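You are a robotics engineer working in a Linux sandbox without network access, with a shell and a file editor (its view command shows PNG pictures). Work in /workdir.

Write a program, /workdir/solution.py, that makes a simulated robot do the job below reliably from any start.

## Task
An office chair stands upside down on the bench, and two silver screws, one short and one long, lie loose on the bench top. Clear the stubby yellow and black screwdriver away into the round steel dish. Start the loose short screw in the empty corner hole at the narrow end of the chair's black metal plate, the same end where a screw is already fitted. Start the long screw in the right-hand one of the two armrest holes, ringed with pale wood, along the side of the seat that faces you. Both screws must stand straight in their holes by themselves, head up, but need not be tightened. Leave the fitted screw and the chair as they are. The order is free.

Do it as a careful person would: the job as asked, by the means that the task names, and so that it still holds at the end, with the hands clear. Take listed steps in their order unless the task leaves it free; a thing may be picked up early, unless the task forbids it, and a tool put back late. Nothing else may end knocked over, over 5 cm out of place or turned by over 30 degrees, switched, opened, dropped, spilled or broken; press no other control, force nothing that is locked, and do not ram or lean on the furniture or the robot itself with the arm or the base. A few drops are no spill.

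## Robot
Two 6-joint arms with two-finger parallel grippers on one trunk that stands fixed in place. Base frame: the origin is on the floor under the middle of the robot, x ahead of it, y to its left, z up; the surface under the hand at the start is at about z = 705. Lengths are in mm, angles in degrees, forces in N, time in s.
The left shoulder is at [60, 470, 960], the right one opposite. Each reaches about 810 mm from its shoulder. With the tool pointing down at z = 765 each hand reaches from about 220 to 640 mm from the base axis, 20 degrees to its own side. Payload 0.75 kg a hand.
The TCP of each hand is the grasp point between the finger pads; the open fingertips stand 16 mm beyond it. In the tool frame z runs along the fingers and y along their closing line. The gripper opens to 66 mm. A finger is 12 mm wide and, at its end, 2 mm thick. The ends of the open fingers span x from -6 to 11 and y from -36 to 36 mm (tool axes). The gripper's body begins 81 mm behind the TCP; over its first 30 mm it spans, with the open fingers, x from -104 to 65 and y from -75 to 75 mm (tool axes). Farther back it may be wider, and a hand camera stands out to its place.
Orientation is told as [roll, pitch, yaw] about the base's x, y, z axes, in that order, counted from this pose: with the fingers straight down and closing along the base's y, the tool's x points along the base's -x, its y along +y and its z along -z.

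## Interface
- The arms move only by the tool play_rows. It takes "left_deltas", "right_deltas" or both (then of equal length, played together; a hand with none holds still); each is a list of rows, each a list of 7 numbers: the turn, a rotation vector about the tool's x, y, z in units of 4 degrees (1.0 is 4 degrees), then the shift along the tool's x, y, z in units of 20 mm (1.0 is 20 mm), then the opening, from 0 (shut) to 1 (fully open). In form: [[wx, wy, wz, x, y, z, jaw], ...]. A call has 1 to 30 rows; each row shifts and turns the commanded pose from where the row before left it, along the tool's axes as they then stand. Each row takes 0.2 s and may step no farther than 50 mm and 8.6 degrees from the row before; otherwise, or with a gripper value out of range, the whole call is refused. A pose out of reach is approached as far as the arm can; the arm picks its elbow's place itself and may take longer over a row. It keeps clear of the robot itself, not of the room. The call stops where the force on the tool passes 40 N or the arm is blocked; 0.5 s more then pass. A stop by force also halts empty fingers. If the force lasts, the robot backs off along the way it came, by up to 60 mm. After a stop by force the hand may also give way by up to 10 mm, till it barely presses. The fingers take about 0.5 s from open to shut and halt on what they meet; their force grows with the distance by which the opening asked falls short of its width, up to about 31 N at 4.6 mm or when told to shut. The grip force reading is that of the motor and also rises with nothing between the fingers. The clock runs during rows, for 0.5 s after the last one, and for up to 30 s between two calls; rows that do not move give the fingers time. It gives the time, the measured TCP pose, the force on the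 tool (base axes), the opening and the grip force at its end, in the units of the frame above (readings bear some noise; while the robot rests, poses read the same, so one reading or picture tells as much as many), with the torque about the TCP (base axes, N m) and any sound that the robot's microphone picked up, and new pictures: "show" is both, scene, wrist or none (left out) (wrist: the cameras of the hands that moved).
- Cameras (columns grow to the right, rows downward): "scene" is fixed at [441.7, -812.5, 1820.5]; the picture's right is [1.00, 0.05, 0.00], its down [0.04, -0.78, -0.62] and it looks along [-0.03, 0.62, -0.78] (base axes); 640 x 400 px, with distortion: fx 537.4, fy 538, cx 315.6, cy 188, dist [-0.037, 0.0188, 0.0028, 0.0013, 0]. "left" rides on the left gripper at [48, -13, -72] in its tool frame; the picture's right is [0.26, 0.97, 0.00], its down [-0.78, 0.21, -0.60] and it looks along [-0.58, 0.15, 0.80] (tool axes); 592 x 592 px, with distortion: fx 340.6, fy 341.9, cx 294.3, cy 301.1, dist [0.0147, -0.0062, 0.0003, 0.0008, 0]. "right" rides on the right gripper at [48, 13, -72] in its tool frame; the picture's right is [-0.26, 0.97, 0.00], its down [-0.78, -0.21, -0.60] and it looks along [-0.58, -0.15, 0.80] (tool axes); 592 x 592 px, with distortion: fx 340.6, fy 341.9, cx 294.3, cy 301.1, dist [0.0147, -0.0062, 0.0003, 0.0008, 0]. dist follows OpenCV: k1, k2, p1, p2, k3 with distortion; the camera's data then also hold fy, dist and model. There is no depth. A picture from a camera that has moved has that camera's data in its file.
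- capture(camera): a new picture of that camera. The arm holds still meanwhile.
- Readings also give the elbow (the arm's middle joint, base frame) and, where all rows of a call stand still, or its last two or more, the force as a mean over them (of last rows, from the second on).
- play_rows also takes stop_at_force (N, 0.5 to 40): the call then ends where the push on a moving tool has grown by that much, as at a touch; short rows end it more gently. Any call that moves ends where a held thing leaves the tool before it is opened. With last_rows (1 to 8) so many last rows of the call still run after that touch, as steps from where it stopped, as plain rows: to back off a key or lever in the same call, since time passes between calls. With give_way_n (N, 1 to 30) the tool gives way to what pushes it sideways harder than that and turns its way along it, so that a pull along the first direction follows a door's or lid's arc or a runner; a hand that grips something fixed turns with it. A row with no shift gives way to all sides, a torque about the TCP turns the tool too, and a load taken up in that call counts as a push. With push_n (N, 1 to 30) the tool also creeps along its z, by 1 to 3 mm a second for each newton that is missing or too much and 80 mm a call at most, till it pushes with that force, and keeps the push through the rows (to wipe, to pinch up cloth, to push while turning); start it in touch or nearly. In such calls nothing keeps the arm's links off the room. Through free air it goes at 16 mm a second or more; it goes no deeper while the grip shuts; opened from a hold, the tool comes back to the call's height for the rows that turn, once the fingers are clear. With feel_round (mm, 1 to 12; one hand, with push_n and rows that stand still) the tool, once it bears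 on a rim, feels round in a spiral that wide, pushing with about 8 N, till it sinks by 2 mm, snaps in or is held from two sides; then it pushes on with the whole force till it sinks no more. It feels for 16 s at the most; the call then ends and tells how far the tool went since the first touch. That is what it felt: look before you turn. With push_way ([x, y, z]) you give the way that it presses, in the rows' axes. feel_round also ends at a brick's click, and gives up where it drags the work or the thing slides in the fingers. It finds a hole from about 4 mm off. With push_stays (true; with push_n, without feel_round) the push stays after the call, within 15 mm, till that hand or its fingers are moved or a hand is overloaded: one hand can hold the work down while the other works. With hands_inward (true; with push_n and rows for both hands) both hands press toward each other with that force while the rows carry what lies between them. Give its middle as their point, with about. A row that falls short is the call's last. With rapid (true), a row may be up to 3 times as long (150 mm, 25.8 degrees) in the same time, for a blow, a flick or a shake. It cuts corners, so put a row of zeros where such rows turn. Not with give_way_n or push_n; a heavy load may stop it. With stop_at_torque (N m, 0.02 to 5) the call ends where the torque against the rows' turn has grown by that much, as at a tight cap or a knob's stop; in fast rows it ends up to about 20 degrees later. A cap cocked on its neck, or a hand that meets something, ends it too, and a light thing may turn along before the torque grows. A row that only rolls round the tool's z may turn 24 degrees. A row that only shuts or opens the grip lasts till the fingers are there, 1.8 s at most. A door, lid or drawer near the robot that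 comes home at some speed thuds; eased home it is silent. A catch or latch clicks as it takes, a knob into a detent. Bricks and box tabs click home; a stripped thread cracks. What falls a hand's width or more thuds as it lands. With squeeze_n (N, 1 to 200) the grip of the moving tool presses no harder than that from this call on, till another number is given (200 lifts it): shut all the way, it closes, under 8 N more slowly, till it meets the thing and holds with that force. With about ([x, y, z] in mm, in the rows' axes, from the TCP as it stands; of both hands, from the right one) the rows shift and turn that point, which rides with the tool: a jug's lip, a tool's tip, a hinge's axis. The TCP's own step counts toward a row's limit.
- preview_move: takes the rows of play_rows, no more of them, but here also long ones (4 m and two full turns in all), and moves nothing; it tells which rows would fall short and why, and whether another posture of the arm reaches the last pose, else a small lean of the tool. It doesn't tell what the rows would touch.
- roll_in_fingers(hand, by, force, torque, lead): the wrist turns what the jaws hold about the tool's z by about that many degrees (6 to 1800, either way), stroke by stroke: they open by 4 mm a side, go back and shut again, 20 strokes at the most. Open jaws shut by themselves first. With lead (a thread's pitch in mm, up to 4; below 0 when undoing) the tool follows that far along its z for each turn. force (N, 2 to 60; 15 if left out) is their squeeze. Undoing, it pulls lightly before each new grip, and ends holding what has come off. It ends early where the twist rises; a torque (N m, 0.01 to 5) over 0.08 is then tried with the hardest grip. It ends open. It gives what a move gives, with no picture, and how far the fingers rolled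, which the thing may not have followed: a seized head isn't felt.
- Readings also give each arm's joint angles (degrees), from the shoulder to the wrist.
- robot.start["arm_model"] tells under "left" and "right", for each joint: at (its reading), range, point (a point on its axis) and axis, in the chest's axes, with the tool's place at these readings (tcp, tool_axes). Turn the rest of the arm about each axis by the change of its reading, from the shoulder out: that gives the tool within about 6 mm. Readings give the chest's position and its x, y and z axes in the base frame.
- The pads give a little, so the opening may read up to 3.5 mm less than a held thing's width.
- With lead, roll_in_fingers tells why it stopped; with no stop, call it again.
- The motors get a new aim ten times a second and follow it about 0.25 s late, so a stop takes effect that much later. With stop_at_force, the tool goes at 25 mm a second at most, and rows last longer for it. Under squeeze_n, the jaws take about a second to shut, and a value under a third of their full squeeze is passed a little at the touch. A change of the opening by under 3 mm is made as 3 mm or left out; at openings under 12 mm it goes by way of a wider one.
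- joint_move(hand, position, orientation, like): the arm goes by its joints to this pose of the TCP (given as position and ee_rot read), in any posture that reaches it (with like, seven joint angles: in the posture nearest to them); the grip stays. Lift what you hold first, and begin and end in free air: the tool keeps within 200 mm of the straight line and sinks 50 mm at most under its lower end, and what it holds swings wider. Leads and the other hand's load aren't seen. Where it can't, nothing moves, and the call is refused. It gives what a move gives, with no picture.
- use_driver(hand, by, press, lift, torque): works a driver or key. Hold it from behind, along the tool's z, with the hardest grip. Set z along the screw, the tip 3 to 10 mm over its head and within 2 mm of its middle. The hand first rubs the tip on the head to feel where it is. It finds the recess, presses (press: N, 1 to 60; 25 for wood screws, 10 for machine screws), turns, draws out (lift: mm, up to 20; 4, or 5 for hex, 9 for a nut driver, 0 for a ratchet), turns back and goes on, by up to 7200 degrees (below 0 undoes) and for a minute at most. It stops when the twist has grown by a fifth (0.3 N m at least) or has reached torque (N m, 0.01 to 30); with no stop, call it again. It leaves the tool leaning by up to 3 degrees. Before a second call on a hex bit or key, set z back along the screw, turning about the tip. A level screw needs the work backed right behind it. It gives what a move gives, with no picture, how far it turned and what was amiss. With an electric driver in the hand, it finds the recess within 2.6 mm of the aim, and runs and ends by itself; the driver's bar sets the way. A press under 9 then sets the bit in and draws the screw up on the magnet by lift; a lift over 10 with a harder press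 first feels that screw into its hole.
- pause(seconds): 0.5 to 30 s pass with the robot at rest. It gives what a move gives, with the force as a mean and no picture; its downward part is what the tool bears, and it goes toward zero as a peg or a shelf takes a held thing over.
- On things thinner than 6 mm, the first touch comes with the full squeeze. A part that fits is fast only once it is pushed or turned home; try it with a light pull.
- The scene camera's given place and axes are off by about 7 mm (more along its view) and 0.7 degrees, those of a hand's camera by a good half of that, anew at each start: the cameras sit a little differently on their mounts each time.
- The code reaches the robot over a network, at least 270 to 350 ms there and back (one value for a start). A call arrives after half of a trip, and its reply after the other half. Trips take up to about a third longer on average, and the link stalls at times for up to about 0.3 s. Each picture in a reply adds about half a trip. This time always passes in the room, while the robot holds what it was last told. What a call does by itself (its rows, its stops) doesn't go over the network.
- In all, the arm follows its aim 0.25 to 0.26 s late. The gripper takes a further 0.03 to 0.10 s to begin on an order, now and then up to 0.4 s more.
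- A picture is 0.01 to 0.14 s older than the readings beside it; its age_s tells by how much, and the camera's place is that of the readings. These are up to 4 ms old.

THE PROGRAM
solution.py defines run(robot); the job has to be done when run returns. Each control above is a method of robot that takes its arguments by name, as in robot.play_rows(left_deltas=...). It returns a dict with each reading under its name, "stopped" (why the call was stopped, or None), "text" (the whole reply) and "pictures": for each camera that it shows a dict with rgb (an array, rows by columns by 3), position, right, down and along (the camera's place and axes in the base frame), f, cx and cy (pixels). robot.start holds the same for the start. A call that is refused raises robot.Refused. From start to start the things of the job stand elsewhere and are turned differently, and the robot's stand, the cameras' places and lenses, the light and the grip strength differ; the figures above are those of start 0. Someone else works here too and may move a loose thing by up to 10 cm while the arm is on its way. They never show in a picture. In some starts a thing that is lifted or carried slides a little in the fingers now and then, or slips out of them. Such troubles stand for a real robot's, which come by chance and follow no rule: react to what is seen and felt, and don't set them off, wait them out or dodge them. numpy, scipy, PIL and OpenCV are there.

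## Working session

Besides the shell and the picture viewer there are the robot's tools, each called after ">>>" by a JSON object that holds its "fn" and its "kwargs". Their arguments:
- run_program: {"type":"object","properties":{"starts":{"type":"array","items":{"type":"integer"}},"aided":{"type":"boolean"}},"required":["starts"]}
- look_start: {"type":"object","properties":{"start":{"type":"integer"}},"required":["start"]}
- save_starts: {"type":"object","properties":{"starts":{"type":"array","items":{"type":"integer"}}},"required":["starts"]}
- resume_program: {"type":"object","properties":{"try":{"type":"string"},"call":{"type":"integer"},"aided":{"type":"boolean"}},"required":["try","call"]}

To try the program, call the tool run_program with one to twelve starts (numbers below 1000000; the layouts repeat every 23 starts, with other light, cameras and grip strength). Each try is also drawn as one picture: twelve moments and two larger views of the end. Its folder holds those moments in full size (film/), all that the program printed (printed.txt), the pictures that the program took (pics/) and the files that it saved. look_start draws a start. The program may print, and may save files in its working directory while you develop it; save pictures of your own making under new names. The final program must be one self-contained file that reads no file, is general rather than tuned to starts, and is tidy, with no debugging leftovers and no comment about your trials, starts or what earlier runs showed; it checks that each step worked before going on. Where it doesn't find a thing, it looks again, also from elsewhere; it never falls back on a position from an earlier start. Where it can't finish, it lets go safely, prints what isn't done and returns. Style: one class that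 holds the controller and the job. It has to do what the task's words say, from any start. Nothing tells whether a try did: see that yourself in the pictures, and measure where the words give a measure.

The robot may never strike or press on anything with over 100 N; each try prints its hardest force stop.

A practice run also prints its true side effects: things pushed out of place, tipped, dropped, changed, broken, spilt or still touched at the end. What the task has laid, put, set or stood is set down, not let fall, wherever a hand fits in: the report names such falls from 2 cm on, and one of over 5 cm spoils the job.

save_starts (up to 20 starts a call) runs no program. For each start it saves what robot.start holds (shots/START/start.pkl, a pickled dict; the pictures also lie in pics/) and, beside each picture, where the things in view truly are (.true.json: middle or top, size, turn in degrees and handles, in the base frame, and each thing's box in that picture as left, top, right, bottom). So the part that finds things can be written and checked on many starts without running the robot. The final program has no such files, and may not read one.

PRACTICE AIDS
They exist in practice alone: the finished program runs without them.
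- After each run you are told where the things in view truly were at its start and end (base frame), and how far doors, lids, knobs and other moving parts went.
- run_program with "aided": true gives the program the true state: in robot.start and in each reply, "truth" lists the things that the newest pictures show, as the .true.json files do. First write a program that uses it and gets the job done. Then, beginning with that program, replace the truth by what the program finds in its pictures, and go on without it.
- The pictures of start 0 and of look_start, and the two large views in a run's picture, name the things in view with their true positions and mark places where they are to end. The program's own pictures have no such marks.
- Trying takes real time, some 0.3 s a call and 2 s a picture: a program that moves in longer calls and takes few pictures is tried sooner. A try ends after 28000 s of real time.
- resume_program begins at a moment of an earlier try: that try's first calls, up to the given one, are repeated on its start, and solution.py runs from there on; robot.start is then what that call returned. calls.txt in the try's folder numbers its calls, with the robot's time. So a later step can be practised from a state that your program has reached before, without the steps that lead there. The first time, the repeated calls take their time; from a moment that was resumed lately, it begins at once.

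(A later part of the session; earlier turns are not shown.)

```bash
cd /workdir; cat parts/50_find.py
```

```text
    # ------------------------------------------------------------------ finding things

    @staticmethod
    def lay_pattern(points, cues, turns):
        """Where and how turned a pattern scores highest; a cue is a map, spots of the pattern and their weights."""
        grain = points[1, 0, 0] - points[0, 0, 0]
        best = Record(score=-np.inf)
        for turn in turns:
            score = sum(weight * np.roll(cue, -np.round(about_z(turn)[:2, :2] @ spot[:2] / grain).astype(int), (0, 1))
                        for cue, spots, weights in cues for spot, weight in zip(spots, weights))
            if score.max() > best.score:
                best = Record(score=score.max(), heading=turn, axes=about_z(turn), place=points[peak(score)])
        return best

    def find_chair(self):
        """Lays the pattern of pale armrest holes, black parts and grey cloth on a map of the seat's level."""
        points, colour = self.mosaic(self.views, np.array([620, 0, self.bench + SEAT_THICKNESS]), 600, 3.)
        pale, shade = np.log(colour.min(2)), disc_mean(np.log(colour.mean(2)), 3)
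        wood = np.clip(disc_mean(pale, 3) - np.maximum(disc_mean(pale, 13, 8), -.3), 0, .6)
        chair = self.lay_pattern(points, [(wood, ARMREST_HOLES, [1.5, 2, .7, .4]),
                                          (np.clip(-shade, -.3, .5), BLACK_SPOTS, [.5] * 6),
                                          (.2 - np.clip(np.abs(shade - .1), .2, .8), CLOTH_SPOTS, [.7] * 5)], range(-70, 71))
        chair.rods = np.vstack([CHAIR_RODS] + [self.leg(turn) for turn in range(0, 360, 12)])
        chair.berth = LEG_BERTH
        return chair if chair.score > 2 else None

    @staticmethod
    def leg(turn):
        return np.c_[LEG_RODS[:, :3] @ about_z(turn).T, LEG_RODS[:, 3:6] @ about_z(turn).T, LEG_RODS[:, 6]]

    def find_legs(self):
        """Turns the five legs until they lie on the dark bars that the pictures show above the seat."""
        turns = np.arange(360)
        axis = LEG_RODS[0, :3] + np.linspace(.4, .95, 12)[:, None] * (LEG_RODS[0, 3:6] - LEG_RODS[0, :3])
        points = self.chair.place + axis @ (self.chair.axes @ about_z(turns)).swapaxes(1, 2)
        total, count = np.zeros(360), np.zeros(360)
        for view in self.views:
            sight = points - self.camera(view.hand, view.joints)[0]
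            across = 34 * unit(np.cross(sight, points[:, -1:] - points[:, :1]))
            spots = self.pixels(view, np.array([points, points + across, points - across]))
            seen = (sample(np.pad(self.free_sight(view, 8)[1:-1, 1:-1], 1), spots) > 0).all(0)
            on, above, below = sample(view.shade, spots)
            total += (seen * np.clip(np.minimum(above, below) - on, -.3, 1)).sum(1)
            count += seen.sum(1)
        scores = total.reshape(5, 72).sum(0) / (count.reshape(5, 72).sum(0) + 20)
        scores = ndimage.gaussian_filter1d(scores, 2, mode='wrap')
        return scores.argmax(), scores.max()

    def find_dish(self, views):
        """The dish: the round edges of its bright rim and floor, each looked for at its own height."""
        distances = self.grid(np.zeros(3), DISH_RADIUS + 10, 2.)[..., :2]
        outward, distances = unit(distances + 1e-6), length(distances)
        scores = []
        for height, edges in (DISH_HEIGHT, ((DISH_RADIUS - 7, 1), (DISH_RADIUS - 1, -1))), (DISH_FLOOR, ((FLOOR_RADIUS, -1),)):
            points, colour = self.mosaic(views, np.array([380, 0, self.bench + height]), 480, 2.)
            slopes = np.stack(np.gradient(np.log(colour.mean(2))), axis=-1)
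            slopes *= (ndimage.minimum_filter((colour != 1).any(2), 3) / (length(slopes) + .06))[..., None]
            ring = sum(sign * np.exp(-((distances - radius) / 3) ** 2) for radius, sign in edges)
            scores.append(sum(cv2.filter2D(slopes[..., k], -1, ring * outward[..., k]) for k in (0, 1)) / np.abs(ring).sum())
        score = np.sqrt(np.prod(np.maximum(scores, 0), axis=0)) * (self.chair_distance(points) > DISH_RADIUS / 2)
        return [Record(name='dish', place=points[peak(score)] - DISH_FLOOR * UP, score=score.max())] * int(score.max() > .15)

    def find_driver(self, views, near, reach):
        """The stubby screwdriver on a level top: a yellow belly between black collars and yellow rings, then bright steel."""
        points, colour = self.mosaic(views, near + 1.3 * HANDLE_RADIUS * UP, reach + 70, 1.5)
        red, green, blue = np.moveaxis(np.log(np.float32(colour)), 2, 0)
        yellow = np.clip(5 * (np.minimum(red, green) - blue - np.abs(red - green) / 2 - .3), 0, 1)
        yellow[~self.lies_at(points, near[2], 20)] = 0
        steel = np.clip(disc_mean(blue, 2) - disc_mean(blue, 8, 5), 0, .5) * (disc_mean(yellow, 25) > .01)
        belly = [(-5, -7), (-5, 7), (4, -7), (4, 7), (12, -4), (12, 4)]
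        rings = [(-27.5, -8), (-27.5, 0), (-27.5, 8), (30, -4), (30, 4)]
        plain = [(-19, -8), (-19, 0), (-19, 8), (0, -23), (0, 23), (20, -18), (20, 18), (42, 0), (42, -14), (42, 14), (-42, 0)]
        driver = self.lay_pattern(points, [(np.minimum(disc_mean(yellow, 3.5), .5), belly, [1] * 6),
                                           (np.minimum(disc_mean(yellow, 2), .15), rings, [2] * 5),
                                           (disc_mean(yellow, 1.5), plain, [-1] * 11),
                                           (steel, [(38, 0), (47, 0)], [.7, .7])], range(0, 360, 4))
        driver.place = np.r_[driver.place[:2], near[2]]
        return [Record(name='screwdriver', place=driver.place, heading=driver.heading, score=driver.score,
                       grip=driver.place + HANDLE_RADIUS * UP, bank=24., opening=54., width=31.)] * int(driver.score > 3)

    def find_bare_bench(self, near):
        """Points of the bench with room round them: it looks there as it does round a point that is known to be on it."""
        points, colour = self.mosaic(self.views, np.array([400, 0, self.bench]), 480, 6.)
        shade = cv2.GaussianBlur(np.log(colour), (0, 0), 1)
        shade -= np.median(shade[length(points - near) < 70], axis=0)
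        plain = (np.abs(shade.mean(2)) < .4) & (np.ptp(shade, axis=2) < .15) & (colour != 1).any(2)
        plain &= (self.chair_distance(points) > 0) & (points[..., 0] > SLAB_FRONT + 40)
        return points[ndimage.distance_transform_edt(plain, 6.) > 45]

    def climb(self, score, start, spread, rounds=7, count=500):
        """The numbers near a first guess that score highest, found by narrowing down on the best of random ones."""
        mean, scatter = np.array(start, float), np.diag(np.square(spread))
        for _ in range(rounds):
            guesses = self.random.multivariate_normal(mean, scatter, count)
            best = guesses[np.argsort(-score(guesses))[:count // 16]]
            mean, scatter = best.mean(0), np.cov(best.T) + scatter / 12
        return mean

    def outline_match(self, view, tips, axes, parts, blur):
        """How clearly a picture shows the outline of screws with these tips and axes.

        The parts are runs of outline points, each told by its distance from the tip, radius and angle round the
        axis. A point counts by the step across it, looked for at least blur mm to either side: a step in brightness
        or, on the bluish bench, in colour.
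        """
        picture = view.warmth if tips[..., 2].mean() < self.bench + SEAT_THICKNESS / 2 else view.shade
        sight = tips + 12 * axes - self.camera(view.hand, view.joints)[0]
        step = max(blur, 1.2 * length(sight).mean() / view.lens[0, 0])
        sight = unit(sight)
        across = unit(np.cross(axes, sight))
        upward = np.cross(sight, across)
        backward = np.cross(across, axes) * np.sign((axes * sight).sum(-1, keepdims=True))
        tips, axes, across, upward, backward = (v[:, None, None] for v in (tips, axes, across, upward, backward))
        along, radius, angle = np.moveaxis(parts[..., None], -2, 0)
        cosine, sine = np.cos(np.radians(angle)), np.sin(np.radians(angle))
        edge = tips + along * axes + radius * (cosine * across + sine * backward)
        spots, outer = self.pixels(view, np.array([edge, edge + step * (cosine * across - sine * upward)]))
        inside, outside, beyond = (sample(picture, spots + (outer - spots) * k) for k in (-1, 1, 2.5))
        steps = np.maximum(inside - outside, .7 * (outside - inside)) - .7 * np.abs(outside - beyond)
        return np.exp(np.log(np.clip(steps.mean(-1), -.02, .7) + .06).mean(-1)) - .06

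    @staticmethod
    def outline(size, shank, tip=True, head=True):
        """The parts of a screw's outline that can be seen: a stretch of the shank, and perhaps the two ends."""
        run = np.linspace(0, 1, 7)
        low, high = shank
        parts = [(low + (high - low) * (half + run) / 2, SHANK_RADIUS, side) for half in (0, 1) for side in (0, 180)]
        if tip:
            parts += [(0, SHANK_RADIUS - .4, first + 50 * run) for first in (40, 90)]
        if head:
            parts += [(size - 3, HEAD_RADIUS - .2, side + 90 * (run - .5)) for side in (0, 180)]
            parts += [(size - 1.3, HEAD_RADIUS - 1.2, -50 - 80 * run)]
        return np.array([np.stack(np.broadcast_arrays(*part, run)[:3], axis=-1) for part in parts])

    @staticmethod
    def lying(guesses, size):
        """Tips and axes of screws that lie on a level top, given the point under their middle and their heading."""
        slope = (HEAD_RADIUS - SHANK_RADIUS) / (size - 3)
        axes = unit(slope * UP - heading(guesses[..., 3]))
        return guesses[..., :3] + (SHANK_RADIUS + slope * size / 2) * UP - axes * size / 2, axes

    def lying_screw(self, name, place, direction, score=0.):
        size = SCREW_LENGTHS[name]
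        tip, axis = self.lying(np.r_[place, direction], size)
        return Record(name=name, place=place, heading=direction, score=score, tip=tip, axis=axis,
                      grip=tip + axis * (size - HEAD_HEIGHT / 2), bank=12., opening=30., width=11.3)

    def fit_lying_screw(self, name, views, near, spread=2.5, directions=(-180, 180)):
        """How a screw best fits the pictures round a point of a level top, with its heading within a range."""
        size = SCREW_LENGTHS[name]
        parts = self.outline(size, (1.5, size - 7))
        beyond = [self.outline(size, shank, tip=False, head=False) for shank in ((-9, -2), (size + 2, size + 9))]

        def score(guesses, blur, parts=parts):
            return np.mean([self.outline_match(view, *self.lying(guesses, size), parts, blur) for view in views], axis=0)

        rise = 1.5 if len(views) > 1 else .001
        rough = np.column_stack([near + self.random.normal(0, [spread, spread, rise], (3000, 3)), self.random.uniform(*directions, 3000)])
        first = rough[score(rough, 1.5).argmax()]
        fits = [self.climb(lambda guesses: score(guesses, 1.), first + [0, 0, 0, turn], [2, 2, rise, 8], 4, 300) for turn in (0, 180)]
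        fits = np.array([self.climb(lambda guesses: score(guesses, 0), fit, [.6, .6, rise / 2, 2], 4, 200) for fit in fits])
        scores = score(fits, 0) - .7 * np.max([score(fits, 0, end) for end in beyond], axis=0)
        return self.lying_screw(name, fits[scores.argmax(), :3], fits[scores.argmax(), 3], scores.max())

    def fit_upright_screw(self, name, view, tip, axis, sunk=0.):
        """A screw that is held or stands in a hole, shifted and tilted across the line of sight till it fits a picture."""
        size = SCREW_LENGTHS[name]
        parts = self.outline(size, (sunk + 1.5, size - 7), tip=not sunk)
        middle = tip + axis * size / 2
        across = unit(np.cross(axis, middle - self.camera(view.hand, view.joints)[0]))

        def moved(guesses):
            axes = unit(axis + np.tan(np.radians(guesses[..., 2:])) * across)
            return middle + guesses[..., :2] @ [across, axis] - axes * size / 2, axes

        rough = self.climb(lambda guesses: self.outline_match(view, *moved(guesses), parts, .8), np.zeros(3), [2, 2.5, 8], 4, 1000)
        fit = self.climb(lambda guesses: self.outline_match(view, *moved(guesses), parts, 0), rough, [.5, .7, 2], 5, 300)
        return Record(tip=moved(fit)[0], axis=moved(fit)[1], across=across, aside=fit[0], raised=fit[1], lean=fit[2],
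                      score=self.outline_match(view, *moved(fit[None]), parts, 0)[0])

    def find_tip(self, view, tip, axis):
        """Where a held screw really ends, and how clearly: the patch of its shape that is most unlike the picture on both sides."""
        sight = unit(tip - self.camera(view.hand, view.joints)[0])
        across = unit(np.cross(axis, sight))
        along, aside = np.arange(-60, 100)[:, None] / 10, np.arange(-60, 61) / 10
        spots = self.pixels(view, tip + along[..., None] * axis + aside[:, None] * across)
        strip = np.log(cv2.remap(np.float32(view.rgb), np.float32(spots), None, cv2.INTER_LINEAR) + 25)
        sides = [strip[:, np.abs(aside - 4.8 * side) < .6].mean(1, keepdims=True) * (.5 + side * aside[:, None] / 9.6) for side in (-1, 1)]
        unlike = np.abs(strip - sum(sides)).mean(-1)
        unlike /= unlike + .4 * unlike[90:, 35:-35].mean() + .01
        bulge = abs(sight @ axis) / length(np.cross(sight, axis)) * np.sqrt(np.maximum((SHANK_RADIUS - .5) ** 2 - aside ** 2, 0))
        inside = ((np.abs(aside) < SHANK_RADIUS) & (along > -bulge))[30:120, 15:-15]
        weights = np.exp(-(ndimage.distance_transform_edt(inside) + ndimage.distance_transform_edt(~inside)) ** 2 / 150)
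        weights /= np.where(inside, weights[inside].sum(), -weights[~inside].sum())
        score = cv2.matchTemplate(np.float32(unlike), np.float32(weights), cv2.TM_CCORR)
        row, column = peak(score)
        return tip + along[30 + row] * axis + aside[45 + column] * across, score.max()

    def sees(self, view, point, room=10.):
        spots = self.pixels(view, point + room * np.array([[1, 0, 0], [-1, 0, 0], [0, 1, 0], [0, -1, 0], [0, 0, 0]]))
        return sample(np.pad(self.free_sight(view, 3)[1:-1, 1:-1], 1), spots).all()

    def find_screws(self, views, near, reach):
        """The screws that lie on a level top."""
        points, colour = self.mosaic(views, near + 4 * UP, reach + 35, 1.5)
        shade = np.log(colour.mean(2))
        detail = np.abs(cv2.GaussianBlur(shade, (0, 0), .7) - cv2.GaussianBlur(shade, (0, 0), 3))
        glint = disc_mean(detail, 9) / (disc_mean(detail, 22, 14) + .015)
        glint[~self.lies_at(points, near[2], 8) | (points[..., 0] < SLAB_FRONT + 10) | (length(points - near) > 1.4 * reach)] = 0
        for top, radius in self.obstacles.values():
            glint[length((points - top)[..., :2]) < radius + 15] = 0
        screws = []
        for _ in range(2 + int(reach // 80)):
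            if glint.max() <= 0:
                break
            spot = points[peak(glint)]
            glint[length(points - spot) < 25] = 0
            close = sorted((view for view in views if self.sees(view, spot)),
                           key=lambda view: length(self.camera(view.hand, view.joints)[0] - spot))[:4]
            if close:
                fits = [self.fit_lying_screw(name, close, spot - 4 * UP) for name in SCREW_LENGTHS]
                screws.append(max(fits, key=lambda fit: fit.score))
        return [screw for screw in screws if screw.score > .12]

    def level_under(self, points, margin=0.):
        """The level of the seat or of the bench, whichever lies under these points; the seat counts as wider by the margin."""
        return self.bench + SEAT_THICKNESS * (self.chair_distance(points * [1, 1, 0] + (self.bench + 10) * UP) < margin)

    def lies_at(self, points, level, margin):
        return np.abs(self.level_under(points, margin) - level) < SEAT_THICKNESS / 2

    def find(self, name, views, near, reach):
        """What looks like the named thing in these pictures, on the bench or the seat round a point, the clearest first."""
        if name == 'dish':
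            return self.find_dish(views)
        finder = self.find_driver if name == 'screwdriver' else self.find_screws
        for level in sorted((self.bench, self.bench + SEAT_THICKNESS), key=lambda level: abs(level - near[2])):
            found = [thing for thing in finder(views, np.r_[near[:2], level], reach) if thing.name == name]
            if found:
                return sorted(found, key=lambda thing: -thing.score)
        return []

    def nut_scores(self, picture, spots):
        """How well the edges round each point of a map follow the two circles of a nut in the wood."""
        shades = np.log(cv2.GaussianBlur(picture, (0, 0), 1) + 25)
        down, across = np.gradient(np.dstack([shades.mean(2), 1.5 * (shades[..., 0] - shades[..., 2])]), HOLE_GRAIN, axis=(0, 1))
        edges = ((down + 1j * across) ** 2).sum(-1) / ((down ** 2 + across ** 2).sum(-1) + .01)
        rings = sum(np.exp(-((length(spots) - radius) / .3) ** 2) for radius in (BORE_RADIUS, NUT_RADIUS))
        rings = rings / rings.sum() * np.exp(2j * np.radians(bearing(spots)))
        return cv2.filter2D(edges.real, -1, rings.real) + cv2.filter2D(edges.imag, -1, rings.imag)

    def slot_scores(self, picture, spots, view, near):
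        """How well the shades round each point of a map are accounted for by a dark-walled slot with a nut under it."""
        sight = near - self.camera(view.hand, view.joints)[0]
        under = spots - PLATE_THICKNESS * sight[:2] / sight[2]
        top, bottom = (length(np.maximum(np.abs(u @ self.chair.axes[:2, :2]) - [0, SLOT_STRETCH], 0)) - SLOT_RADIUS
                       for u in (spots, under))
        window, inside = top < 3, (top < 0) & (bottom < 0)
        regions = [(top < -.4) & ~inside, np.abs(top) < .4] + [inside & (length(under) < radius) for radius in (99, NUT_RADIUS, BORE_RADIUS)]
        blur = np.exp(-.8 * length(spots @ (self.pixels(view, near + np.eye(3)[:2]) - self.pixels(view, near))) ** 2)
        layers = [np.ones(window.shape), spots[..., 0], spots[..., 1]]
        layers += [cv2.filter2D(np.float64(region), -1, blur / blur.sum()) for region in regions if region.sum() > 20]
        basis, mixing = np.linalg.qr(np.array(layers)[:, window].T)
        kernels = np.zeros((len(layers), *window.shape))
        kernels[:, window] = basis.T
        shades = np.log(np.float64(picture) + 25)
        shares = np.array([cv2.filter2D(shades, -1, kernel) for kernel in kernels])
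        total = cv2.filter2D((shades ** 2).sum(-1), -1, np.float64(window)) - (shares[:3] ** 2).sum((0, -1))
        dark_wall = np.tensordot(np.linalg.pinv(mixing)[3], shares.sum(-1), 1) < 0
        return dark_wall * (shares[3:] ** 2).sum((0, -1)) / (total + .005 * window.sum())

    def find_hole(self, name, view, near, reach):
        """The line of sight to a screw's hole, and its place on the level of the point near it; None if it isn't seen."""
        spots, points = self.grid(np.zeros(3), 11, HOLE_GRAIN)[..., :2], self.grid(near, reach + 11, HOLE_GRAIN)
        picture, seen = self.from_above(view, near, reach + 11, HOLE_GRAIN)
        score = self.nut_scores(picture, spots) / .38 if name == 'long screw' else self.slot_scores(picture, spots, view, near) / .5
        score *= (length(points - near) < reach) & ndimage.minimum_filter(seen, int(14 / HOLE_GRAIN))
        eye, place = self.camera(view.hand, view.joints)[0], points[peak(score)]
        return Record(eye=eye, way=unit(place - eye), place=place, score=score.max()) if score.max() > 1 else None

    @staticmethod
    def crossing(sights):
        """The point nearest to some lines of sight, and by how much the worst of them misses it."""
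        across = np.array([np.eye(3) - np.outer(sight.way, sight.way) for sight in sights])
        eyes = np.array([sight.eye for sight in sights])
        point = np.linalg.lstsq(across.sum(0), np.einsum('nij,nj->i', across, eyes))[0]
        return point, length(np.einsum('nij,nj->ni', across, point - eyes)).max()
```

```bash
cd /workdir; cat parts/60_steps.py
```

```text
    # ------------------------------------------------------------------ looking round

    def look_round(self, outlooks):
        """Pictures from both hands, drawn back over the slab."""
        return [self.remember(self.photograph(hand)) for hand in sorted(HANDS, key=self.is_parked)
                for outlook in outlooks if self.travel(hand, self.drawn_back(hand, *outlook))]

    def look_at(self, hands, target, elevation=80., azimuth=None, distance=85.):
        """A picture of a point from as near the wished side, height and distance as one of the hands can get, or None."""
        azimuths, tilts, rolls, distances = combinations(range(0, 360, 12), range(0, 90, 10), (0, 45, 90, 180, -90, -45),
                                                         (85, 120, 170, 230))
        axes = leaning(azimuths, tilts, rolls)
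        places = target - axes[..., 2] * distances[:, None]
        options = []
        for hand in hands:
            sight = target - places - axes @ self.arms[hand].camera_place
            wish = leaning(bearing(sight) if azimuth is None else azimuth, 90 - elevation)[..., 2]
            hidden = np.min([self.chair_distance(target - unit(sight) * back) for back in (30, 60, 100, 150)], axis=0) < 3
            cost = 5 * length(unit(sight) - wish) + np.abs(distances - distance) / 60 + np.abs(rolls) / 360 + 10 * hidden
            options.append(self.choose(hand, places, axes, cost + self.is_parked(hand) / 2, 0))
        for option in sorted(filter(None, options), key=lambda option: option.cost):
            if self.travel(option.hand, option.entry):
                return self.photograph(option.hand)
        return None

    def survey(self):
        """Draws both hands back, calibrates them on the room, and finds the chair with its legs."""
        for hand in HANDS:
            self.remember(self.view_from(hand, self.robot.start['pictures'][hand]))
            self.line_to(hand, np.r_[140, self.pose(hand)[0][1:]])
        for hand in HANDS:
            self.park(hand)
        for outlooks in OUTLOOKS, MORE_OUTLOOKS:
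            self.look_round(outlooks)
            self.calibrate()
            self.chair = self.find_chair()
            if self.chair:
                break
        else:
            raise RuntimeError('the chair was not found')
        for hand in HANDS:
            toward = bearing(self.chair.place - [190, -self.arms[hand].sign * 210, 0]) * self.arms[hand].sign
            if self.travel(hand, self.drawn_back(hand, (190, 210, 1000), toward, 62)):
                self.remember(self.photograph(hand))
        turn, score = self.find_legs()
        if score > .05:
            self.chair.rods = np.vstack([CHAIR_RODS] + [self.leg(turn + 72 * k) for k in range(5)])
        self.last_seen = dict.fromkeys(('dish', 'screwdriver', *SCREW_LENGTHS), (self.chair.place * [.5, .5, 0] + self.bench * UP))
        for dish in self.find_dish(self.views):
            self.note_dish(dish)
        things = self.find('screwdriver', self.views, self.on_chair(np.array([-100, 0, 0])), 250)
        things += self.find_screws(self.views, np.array([420, 0, self.bench]), 450)
        for thing in sorted(things, key=lambda thing: thing.score):
            self.last_seen[thing.name] = thing.place
        self.bare_bench = self.find_bare_bench(self.last_seen['long screw'])

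    def note_dish(self, dish):
        self.last_seen['dish'] = dish.place
        self.obstacles['dish'] = dish.place + (DISH_FLOOR + 2 * HANDLE_RADIUS) * UP, DISH_RADIUS

    def on_chair(self, spot):
        return self.chair.place + spot @ self.chair.axes.T

    def locate(self, name):
        """Finds a loose thing by a close look: where it was last seen, or else where a new look round suggests."""
        near = self.last_seen[name]
        for outlooks in None, OUTLOOKS, MORE_OUTLOOKS:
            guesses = [thing.place for thing in self.find(name, self.look_round(outlooks), near, 320)] if outlooks else [near]
            for guess, elevation in product(guesses[:3], (80, 55)):
                view = self.look_at(HANDS, guess, elevation, distance=200 if name == 'dish' else 85)
                found = self.find(name, [view], guess, 130) if view else []
                if found:
                    self.last_seen[name] = found[0].place
                    return found[0]
        raise RuntimeError(f'the {name} was not found')

    def locate_hole(self, name):
        """Finds a screw's hole where the lines of sight of three low looks from different sides cross.

        The looks are kept, each with the place that it gives for the hole, to see the screw from there later.
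        """
        near = self.on_chair(HOLES[name])
        sights = []
        for elevation, azimuth in product((35, 50), (-55, 0, 55, 30, -30, -80, 80)):
            view = self.look_at(HANDS, near + 10 * UP, elevation, self.chair.heading + azimuth)
            sight = view and self.find_hole(name, view, near, 25)
            if not sight:
                continue
            sight.hand, sight.posture = view.hand, self.joints(view.hand)
            for first, second in zip(*np.triu_indices(len(sights), 1)):
                looks = [sights[first], sights[second], sight]
                place, miss = self.crossing(looks)
                spread = np.linalg.svd(unit([look.way[:2] for look in looks]))[1][1]
                if miss < 4 and spread > .7 and abs(place[2] - near[2]) < LEVEL_DOUBT:
                    for look in looks:
                        look.place = look.eye + look.way * ((place - look.eye) @ look.way)
                    return Record(place=place, looks=looks, depth=BORE_DEPTH + HOLES[name][2], stood=None)
            sights.append(sight)
        raise RuntimeError(f'the hole for the {name} was not found')

    # ------------------------------------------------------------------ moving what lies on a top

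    @staticmethod
    def grasp_axes(direction, pitch, bank, roll):
        """Tool axes that close across a lying thing, leaning along it by the pitch and sideways by the bank."""
        return about_z(direction) @ about_x(bank) @ leaning(0., pitch, roll)

    @staticmethod
    def fingertip_level(places, axes, opening):
        return places[..., 2] + axes[..., 2, :] @ FINGER_END - np.abs(axes[..., 2, :2]) @ [6, opening / 2 + 2]

    def grasp_places(self, middle, axes, level, opening):
        """Where the TCP has to be for the pads to take a thing round this middle, with the fingertips just on the top."""
        places = middle - 4 * axes[..., 2] + (2 * axes[..., 2:, 0] - FINGER_END[0]) * axes[..., 0]
        return places + axes[..., 2] * (np.maximum(level - self.fingertip_level(places, axes, opening), 0) / axes[..., 2, 2])[..., None]

    def plan_transfer(self, thing, spots, directions, cost):
        """The hand and poses that best take a lying thing and lay it down with its grip at one of the spots."""
        banks = np.linspace(-thing.bank, thing.bank, 7)
        index, end_banks = combinations(range(len(spots)), banks)
        index = index.astype(int)
        plans = []
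        for hand, pitch, roll in product(HANDS, (0, -12, 12, -24, 24, -36, 36), (0, 180)):
            axes = self.grasp_axes(thing.heading, pitch, banks, roll)
            places = self.grasp_places(thing.grip, axes, thing.place[2], thing.opening)
            take = self.choose(hand, places, axes, np.abs(banks) / 6 + abs(pitch) / 15)
            if take:
                axes = self.grasp_axes(directions[index], pitch, end_banks, roll)
                places = spots[index] - axes @ ((thing.grip - take.place) @ take.axes)
                leave = self.choose(hand, places, axes, cost[index] + np.abs(end_banks) / 6)
                plans += [(take, leave)] if leave else []
        if not plans:
            raise RuntimeError(f'no hand can move the {thing.name}')
        return min(plans, key=lambda plan: plan[0].cost + plan[1].cost)

    def see_again(self, hand, thing, level):
        """A lying thing as a picture from just above it shows it on a top at this level; None if it lies otherwise now."""
        view = self.photograph(hand)
        eye = self.camera(hand, view.joints)[0]
        near = eye + (thing.place - eye) * (eye[2] - level) / (eye[2] - thing.place[2])
        if thing.name in SCREW_LENGTHS:
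            found = [self.fit_lying_screw(thing.name, [view], near, 6., thing.heading + np.array([-15, 15]))]
        else:
            found = self.find_driver([view], near, 20)
        return next((new for new in found if new.score > .08 and abs(wrap(new.heading - thing.heading)) < 20
                     and length(new.place - near) < 25), None)

    def straddle(self, thing, take):
        """Sets the open fingertips down on both sides of a lying thing; returns the thing as last seen, or None.

        The touch tells the true level of the top. A screw is looked at again from there, and the fingers are set anew if they are off.
        """
        hand, direction = take.hand, thing.heading
        self.line_to(hand, take.place + 40 * UP, take.axes)
        level = thing.place[2]
        for touches in range(6):
            thing = self.see_again(hand, thing, level)
            if thing is None:
                return None
            axes = about_z(thing.heading - direction) @ take.axes
            place = self.grasp_places(thing.grip, axes, level, thing.opening)
            if touches and (np.abs((place - self.pose(hand)[0]) @ axes) < [2, 1.3, 3]).all():
                return thing
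            if touches:
                self.lift(hand, 8)
            rest = self.come_down(hand, place, axes, 4 if touches else LEVEL_DOUBT, leeway=.7)
            if rest is None or rest[2] > place[2] + LEVEL_DOUBT + 3:
                return None
            if thing.name not in SCREW_LENGTHS:
                return thing
            level = self.fingertip_level(*self.pose(hand), thing.opening)
        return None

    def pick_up(self, thing, take):
        """Grips and lifts a lying thing; returns how it is held, or None."""
        hand = take.hand
        if not self.travel(hand, take.entry):
            return None
        self.set_jaws(hand, thing.opening)
        seen = self.straddle(thing, take)
        if seen:
            place, axes = self.pose(hand)
            if abs(self.set_jaws(hand, 0) / thing.width - 1) < .2:
                self.taken_from = Record(hand=hand, place=place, axes=axes, thing=seen,
                                         entry=self.joints_for(hand, place + RISE * UP, axes))
                self.lift(hand, RISE)
                return self.hold_of(seen, place, axes) if self.still_held() else None
            self.set_jaws(hand, thing.opening)
        self.withdraw(hand)
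        return None

    @staticmethod
    def hold_of(thing, place, axes):
        """A thing's grip in the tool's axes, and a screw's tip and axis, once the pads have centred it."""
        hold = Record(name=thing.name, grip=(thing.grip - place) @ axes * [1, 0, 1], measured=False)
        if thing.name in SCREW_LENGTHS:
            hold.axis = unit(thing.axis @ axes * [1, 0, 1])
            hold.tip = hold.grip - hold.axis * (SCREW_LENGTHS[thing.name] - HEAD_HEIGHT / 2)
        return hold

    def still_held(self):
        """Whether the fingers still have what they took; if not, it is to be looked for under the hand."""
        hand, thing = self.taken_from.hand, self.taken_from.thing
        self.play(hand, [self.still_row(hand)] * 2)
        if self.width(hand) > .25 * thing.width:
            return True
        place = self.pose(hand)[0]
        self.last_seen[thing.name] = np.r_[place[:2], self.level_under(place)]
        self.withdraw(hand)
        return False

    def carry(self, goal):
        """Takes the held thing to the posture above a pose; tells whether it got there, and lays it back if it can't."""
        for _ in range(3):
            arrived = self.travel(goal.hand, goal.entry)
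            if not self.still_held():
                return False
            if arrived:
                return True
        self.put_back()
        return False

    def lay_down(self, leave, thing):
        """Lowers the held thing till it lies, and lets go of it."""
        self.come_down(leave.hand, leave.place, leave.axes, LEVEL_DOUBT, leeway=2.)
        place, axes = self.pose(leave.hand)
        self.last_seen[thing.name] = np.r_[place[:2], self.level_under(place)]
        self.set_jaws(leave.hand, thing.width + 14)
        self.withdraw(leave.hand)

    def put_back(self):
        """Lays what is held where it was taken from or, if the way there is barred, on what is under the hand."""
        leave = self.taken_from
        if not self.travel(leave.hand, leave.entry):
            place, axes = self.pose(leave.hand)
            leave = Record(hand=leave.hand, place=np.r_[place[:2], self.level_under(place) + 16], axes=axes, thing=leave.thing)
        self.lay_down(leave, leave.thing)

    def withdraw(self, hand):
        """Lifts the empty hand clear and opens it."""
        self.taken_from = None
        place = self.pose(hand)[0]
        self.lift(hand, max(self.level_under(place, 20) + RISE + 20 - place[2], 0))
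        self.set_jaws(hand, FULL_OPENING)

    def clear_driver(self):
        """Lays the stubby screwdriver in the middle of the dish, and sees that it lies there."""
        self.obstacles.pop('dish', None)
        for _ in range(8):
            dish, driver = self.locate('dish'), self.locate('screwdriver')
            if length((driver.place + BELLY * heading(driver.heading) - dish.place)[:2]) < DISH_RADIUS / 2:
                return
            directions = np.arange(0., 360, 15)
            spots = dish.place + (DISH_FLOOR + HANDLE_RADIUS) * UP - .8 * BELLY * heading(directions)
            take, leave = self.plan_transfer(driver, spots, directions, np.zeros(len(spots)))
            if self.pick_up(driver, take) and self.carry(leave):
                found = self.find_dish([self.photograph(leave.hand)])
                if found and length(found[0].place - dish.place) < 15:
                    leave.place = leave.place + found[0].place - dish.place
                    self.lay_down(leave, driver)
                else:
                    self.put_back()
        raise RuntimeError('it would not stay in the dish')
```

```bash
cd /workdir; cat parts/70_screws.py
```

```text
    # ------------------------------------------------------------------ starting the screws

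    @staticmethod
    def upright(axes, hold):
        """The nearest tool axes with which the held screw stands head up."""
        return rotation(np.degrees(np.cross(axes @ hold.axis, UP))) @ axes

    def slanted_grasps(self, screw, grips, directions):
        """The poses that take a screw by its head with the shank standing out ahead of the fingers, in the camera's sight."""
        axes = self.grasp_axes(directions, SLANT, 0., 180.)
        return self.grasp_places(grips, axes, grips[..., 2] - (screw.grip - screw.place)[2], screw.opening), axes

    def plan_insertions(self, name):
        """For each hand that can set a screw in its hole, the best pose, with the hold that a slanted grasp gives.

        If a leg of the chair is in the way of both, the berth that the legs are given is narrowed.
        """
        hole, screw = self.holes[name], self.lying_screw(name, np.zeros(3), 0.)
        hold = self.hold_of(screw, *self.slanted_grasps(screw, screw.grip, 0.))
        azimuths = np.arange(-120., 121, 2)
        axes = self.upright(leaning(azimuths, 85 - SLANT), hold)
        places = hole.place - hole.depth * UP - axes @ hold.tip
        for self.chair.berth in LEG_BERTH, LEG_BERTH / 2, 0.:
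            plans = [self.choose(hand, places, axes, np.abs(azimuths - bearing(hole.place - arm.shoulder)) / 30, 60.)
                     for hand, arm in self.arms.items()]
            plans = sorted(filter(None, plans), key=lambda plan: plan.cost)
            if plans:
                return [plan for plan in plans if plan.cost < plans[0].cost + 3]
        raise RuntimeError('no hand reaches its hole')

    def lay_handy(self, screw, plans):
        """Lays a screw on bare bench or cloth, turned so that a hand which reaches its hole can take it at a slant.

        If no hand gets it to such a place, it is laid where one of those hands can at least take it over.
        """
        spots = np.vstack([self.random.permutation(self.bare_bench)[:400], self.on_chair(HANDY_SPOTS)])
        for name, place in self.last_seen.items():
            spots = spots[length(spots - place) > {'dish': DISH_RADIUS + 45, screw.name: 0}.get(name, 65)]
        index, directions = combinations(range(len(spots)), range(0, 360, 15))
        floors = spots[index.astype(int)]
        grips = floors + (screw.grip - screw.place)[2] * UP
        slanted = [self.slanted_grasps(screw, grips, directions + turn) for turn in (-10, 10)]
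        straight = self.grasp_axes(directions, 0., 0., 0.)
        cost = np.min([plan.cost + np.minimum(np.max([self.rate(plan.hand, *grasps, RISE) for grasps in slanted], axis=0),
                                              self.rate(plan.hand, floors + 16 * UP, straight, RISE) + 12) for plan in plans], axis=0)
        good = np.isfinite(cost)
        take, leave = self.plan_transfer(screw, grips[good], directions[good], (cost + length(grips - screw.grip) / 200)[good])
        if self.pick_up(screw, take) and self.carry(leave):
            self.lay_down(leave, screw)

    def take_screw(self, name):
        """Takes a lying screw at a slant, if need be after laying it handier, and carries it to its hole.

        Returns the plan for that hand and the hold, which is None if the screw isn't there.
        """
        plans = self.plan_insertions(name)
        for _ in range(3):
            self.note_dish(self.locate('dish'))
            screw = self.locate(name)
            for plan in plans:
                take = self.choose(plan.hand, *self.slanted_grasps(screw, screw.grip[None], np.array([screw.heading])), np.zeros(1))
                if take and take.cost < 4:
                    hold = self.pick_up(screw, take)
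                    return plan, hold if hold and self.carry(plan) else None
            self.lay_handy(screw, plans)
        return None, None

    def hover(self, plan, hold, spot):
        """Brings the screw down upright till its tip is at a spot; returns a picture from there, or None if it isn't seen.

        The pictures on the way tell how it sits in the fingers. At first its angle is known from how it was taken,
        but not how far it stands out; later its head stays where it is, but each touch may swing it.
        """
        hand, reach, tips = plan.hand, SCREW_LENGTHS[hold.name] - HEAD_HEIGHT / 2, []
        for rise in 18, 9, 0, 14, 5, 0:
            axes = self.upright(plan.axes, hold)
            self.line_to(hand, spot + rise * UP - axes @ hold.tip, axes, step=10)
            view = self.photograph(hand)
            place, axes = self.pose(hand)
            fit = self.fit_upright_screw(hold.name, view, place + axes @ hold.tip, axes @ hold.axis)
            tip, clarity = self.find_tip(view, fit.tip, fit.axis)
            if fit.score > .08 and clarity > .3:
                tips.append((tip - place) @ axes)
            if rise == 0 and len(tips) > 2:
                break
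        if len(tips) < 2:
            return None
        tip, eye = np.median(tips, axis=0), (self.camera(hand, view.joints)[0] - place) @ axes
        if not hold.measured:
            hold.grip = (tip + hold.axis * reach) * [1, 0, 1]
        sight = unit(tip - eye)
        nearest = eye + sight * ((hold.grip - eye) @ sight)
        hold.tip = nearest + sight * np.sqrt(max(reach ** 2 - length(nearest - hold.grip) ** 2, 0))
        hold.axis, hold.measured = unit(hold.grip - hold.tip), True
        return view

    def set_in(self, plan, hold):
        """Brings the held screw's tip into its hole; tells whether it is there.

        The tip first touches down short of the hole, which tells how far along the line of sight the hole is. Then it
        is set lightly on that place, and on places round it, till it sinks.
        """
        hand, hole = plan.hand, self.holes[hold.name]
        ways = about_z(bearing(plan.axes[:, 2]))
        first_axis, aims = hold.axis, list(AIMS)
        for _ in range(len(AIMS) + 6):
            view = aims and self.hover(plan, hold, hole.place + ways @ ([2, 0, 8] if aims[0] else [-5, 0, 14]))
            if not (self.still_held() and view and hold.axis @ first_axis > np.cos(np.radians(MOST_SWING))):
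                return False
            sight = self.find_hole(hold.name, view, hole.place, 10)
            if not sight or length(rotation_vector(self.upright(plan.axes, hold) @ self.pose(hand)[1].T)) > MOST_SLOPE:
                continue
            if aims[0]:
                hole.place = sight.place
                mouth = hole.place + ways @ [*aims.pop(0), -HOLES[hold.name][2]]
                tip = self.sink(hand, mouth, 2.2, hold.tip, .3, FINE_STEP)
                if tip is not None and tip[2] < mouth[2] - 2 and length((tip - mouth)[:2]) < 3:
                    return True
            else:
                tip = self.come_down(hand, sight.place + ways @ [-7, 0, 0], self.upright(plan.axes, hold), 6, hold.tip, 3., FINE_STEP)
                if tip is not None and abs(tip[2] - sight.place[2]) < 7:
                    hole.place = sight.place + sight.way * (tip[2] - sight.place[2]) / sight.way[2]
                    aims.pop(0)
            self.nudge(hand, 6 * UP, hold.tip)
        return False

    def rest_on_wall(self, hand, hold):
        """Draws the head of a screw that hangs in its hole a little toward the robot, as it hardly balances on its tip."""
        hole, walls = self.holes[hold.name], self.chair.heading + BORE_TURN
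        corner = heading(walls + 45 + 90 * ((bearing(-self.pose(hand)[1][:, 2]) - walls) // 90))
        goal = hole.place + corner * SCREW_LENGTHS[hold.name] * np.radians(REST_LEAN)
        for _ in range(3):
            miss = (goal - self.where(hand, hold.grip)) * [1, 1, 0]
            if length(miss) < .6:
                return
            self.nudge(hand, miss * min(.7, 1 / length(miss)), hold.grip)
            self.play(hand, [self.still_row(hand)])

    def ease(self, hand):
        """Eases the grip by steps, so that a strain on what it holds ends without a jerk."""
        for squeeze in 14, 8, 4:
            self.play(hand, [self.still_row(hand)] * 4, squeeze_n=squeeze)

    def settle(self, hand, hold):
        self.ease(hand)
        self.rest_on_wall(hand, hold)

    def let_go(self, plan, hold):
        """Opens the fingers on a screw that is in its hole, and draws them back from it."""
        hand, hole = plan.hand, self.holes[hold.name]
        hole.stood = Record(plan=plan, hold=hold, taken_from=self.taken_from)
        self.settle(hand, hold)
        self.set_jaws(hand, 26)
        self.play(hand, [self.still_row(hand)], squeeze_n=200)
        self.lift(hand, 30)
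        self.withdraw(hand)
        self.last_seen[hold.name] = hole.place
        self.obstacles[hold.name] = hole.place + (SCREW_LENGTHS[hold.name] - hole.depth) * UP, 2 * HEAD_RADIUS

    def inspect(self, name):
        """The axis of the screw that stands in this hole, as the looks that found the hole show it; None if none stands there."""
        hole, axis = self.holes[name], UP
        looks = sorted(hole.looks, key=lambda look: self.is_parked(look.hand))
        views = [(self.photograph(look.hand), look.place) for look in looks if self.travel(look.hand, look.posture)]
        for _ in range(2):
            fits = [self.fit_upright_screw(name, view, mouth - hole.depth * axis, axis, hole.depth) for view, mouth in views]
            fits = [fit for fit in fits if fit.score > .08]
            if len(fits) < 2:
                return None
            leans = np.tan(np.radians([fit.lean for fit in fits]))
            axis = unit(axis + np.linalg.lstsq(np.array([fit.across for fit in fits]), leans, rcond=.1)[0])
        return axis if np.median([np.hypot(fit.aside, fit.raised) for fit in fits]) < 3 else None

    def take_out(self, name, axis):
        """Takes a leaning screw by its head and lifts it out of its hole; returns the plan for that hand and the hold."""
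        hole, reach = self.holes[name], SCREW_LENGTHS[name] - HEAD_HEIGHT / 2
        plan, grip = hole.stood.plan, hole.stood.hold.grip
        across = plan.axes[:, 1]
        axis = unit(axis - across * (axis @ across))
        axes = rotation(np.degrees(np.cross(UP, axis)) / 2) @ plan.axes
        head = hole.place + (2 - hole.depth) * UP + axis * (reach - 2)
        if not self.travel(plan.hand, plan.entry):
            return None, None
        self.set_jaws(plan.hand, 32)
        if self.come_down(plan.hand, head + UP, axes, 0, grip, step=FINE_STEP) is None:
            self.withdraw(plan.hand)
            return None, None
        place, axes = self.pose(plan.hand)
        hold = self.hold_of(Record(name=name, grip=head, axis=axis), place, axes)
        self.set_jaws(plan.hand, 16)
        self.set_jaws(plan.hand, 0)
        self.taken_from = hole.stood.taken_from
        self.nudge(plan.hand, 10 * UP, grip)
        self.lift(plan.hand, 25)
        return plan, hold if self.still_held() else None

    def start_screw(self, name):
        """Stands a screw in its hole, and sees that it stands straight there by itself."""
        if name not in self.holes:
            self.holes[name] = self.locate_hole(name)
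        for _ in range(12):
            axis = self.holes[name].stood and self.inspect(name)
            if axis is not None and length(axis[:2]) < np.sin(np.radians(MOST_LEAN)):
                return
            self.obstacles.pop(name, None)
            plan, hold = self.take_screw(name) if axis is None else self.take_out(name, axis)
            if hold and self.set_in(plan, hold):
                self.let_go(plan, hold)
            elif self.taken_from:
                self.lift(plan.hand, RISE)
                self.put_back()
        raise RuntimeError('it would not stand straight in its hole')

    # ------------------------------------------------------------------ the job

    def attempt(self, step, *arguments):
        """Runs a step; if it fails, lays down what the hand holds and returns the reason."""
        try:
            step(*arguments)
        except (RuntimeError, self.robot.Refused) as reason:
            if self.taken_from and step != self.put_back:
                self.attempt(self.put_back)
            return reason
        return None

    def work(self):
        """Does each part of the job, goes over them all again to see that they still hold, and parks the hands."""
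        failure = self.attempt(self.survey)
        if failure:
            print(f'Nothing is done: {failure}.')
            return
        parts = {'The screwdriver is not in the dish': (self.clear_driver,)}
        parts.update({f'The {name} is not started': (self.start_screw, name) for name in SCREW_LENGTHS})
        for _ in range(2):
            failures = {undone: self.attempt(*part) for undone, part in parts.items()}
        for hand in HANDS:
            self.attempt(self.park, hand)
        print('\n'.join(f'{undone}: {failure}.' for undone, failure in failures.items() if failure) or 'The job is done.')


def run(robot):
    ChairJob(robot).work()
```

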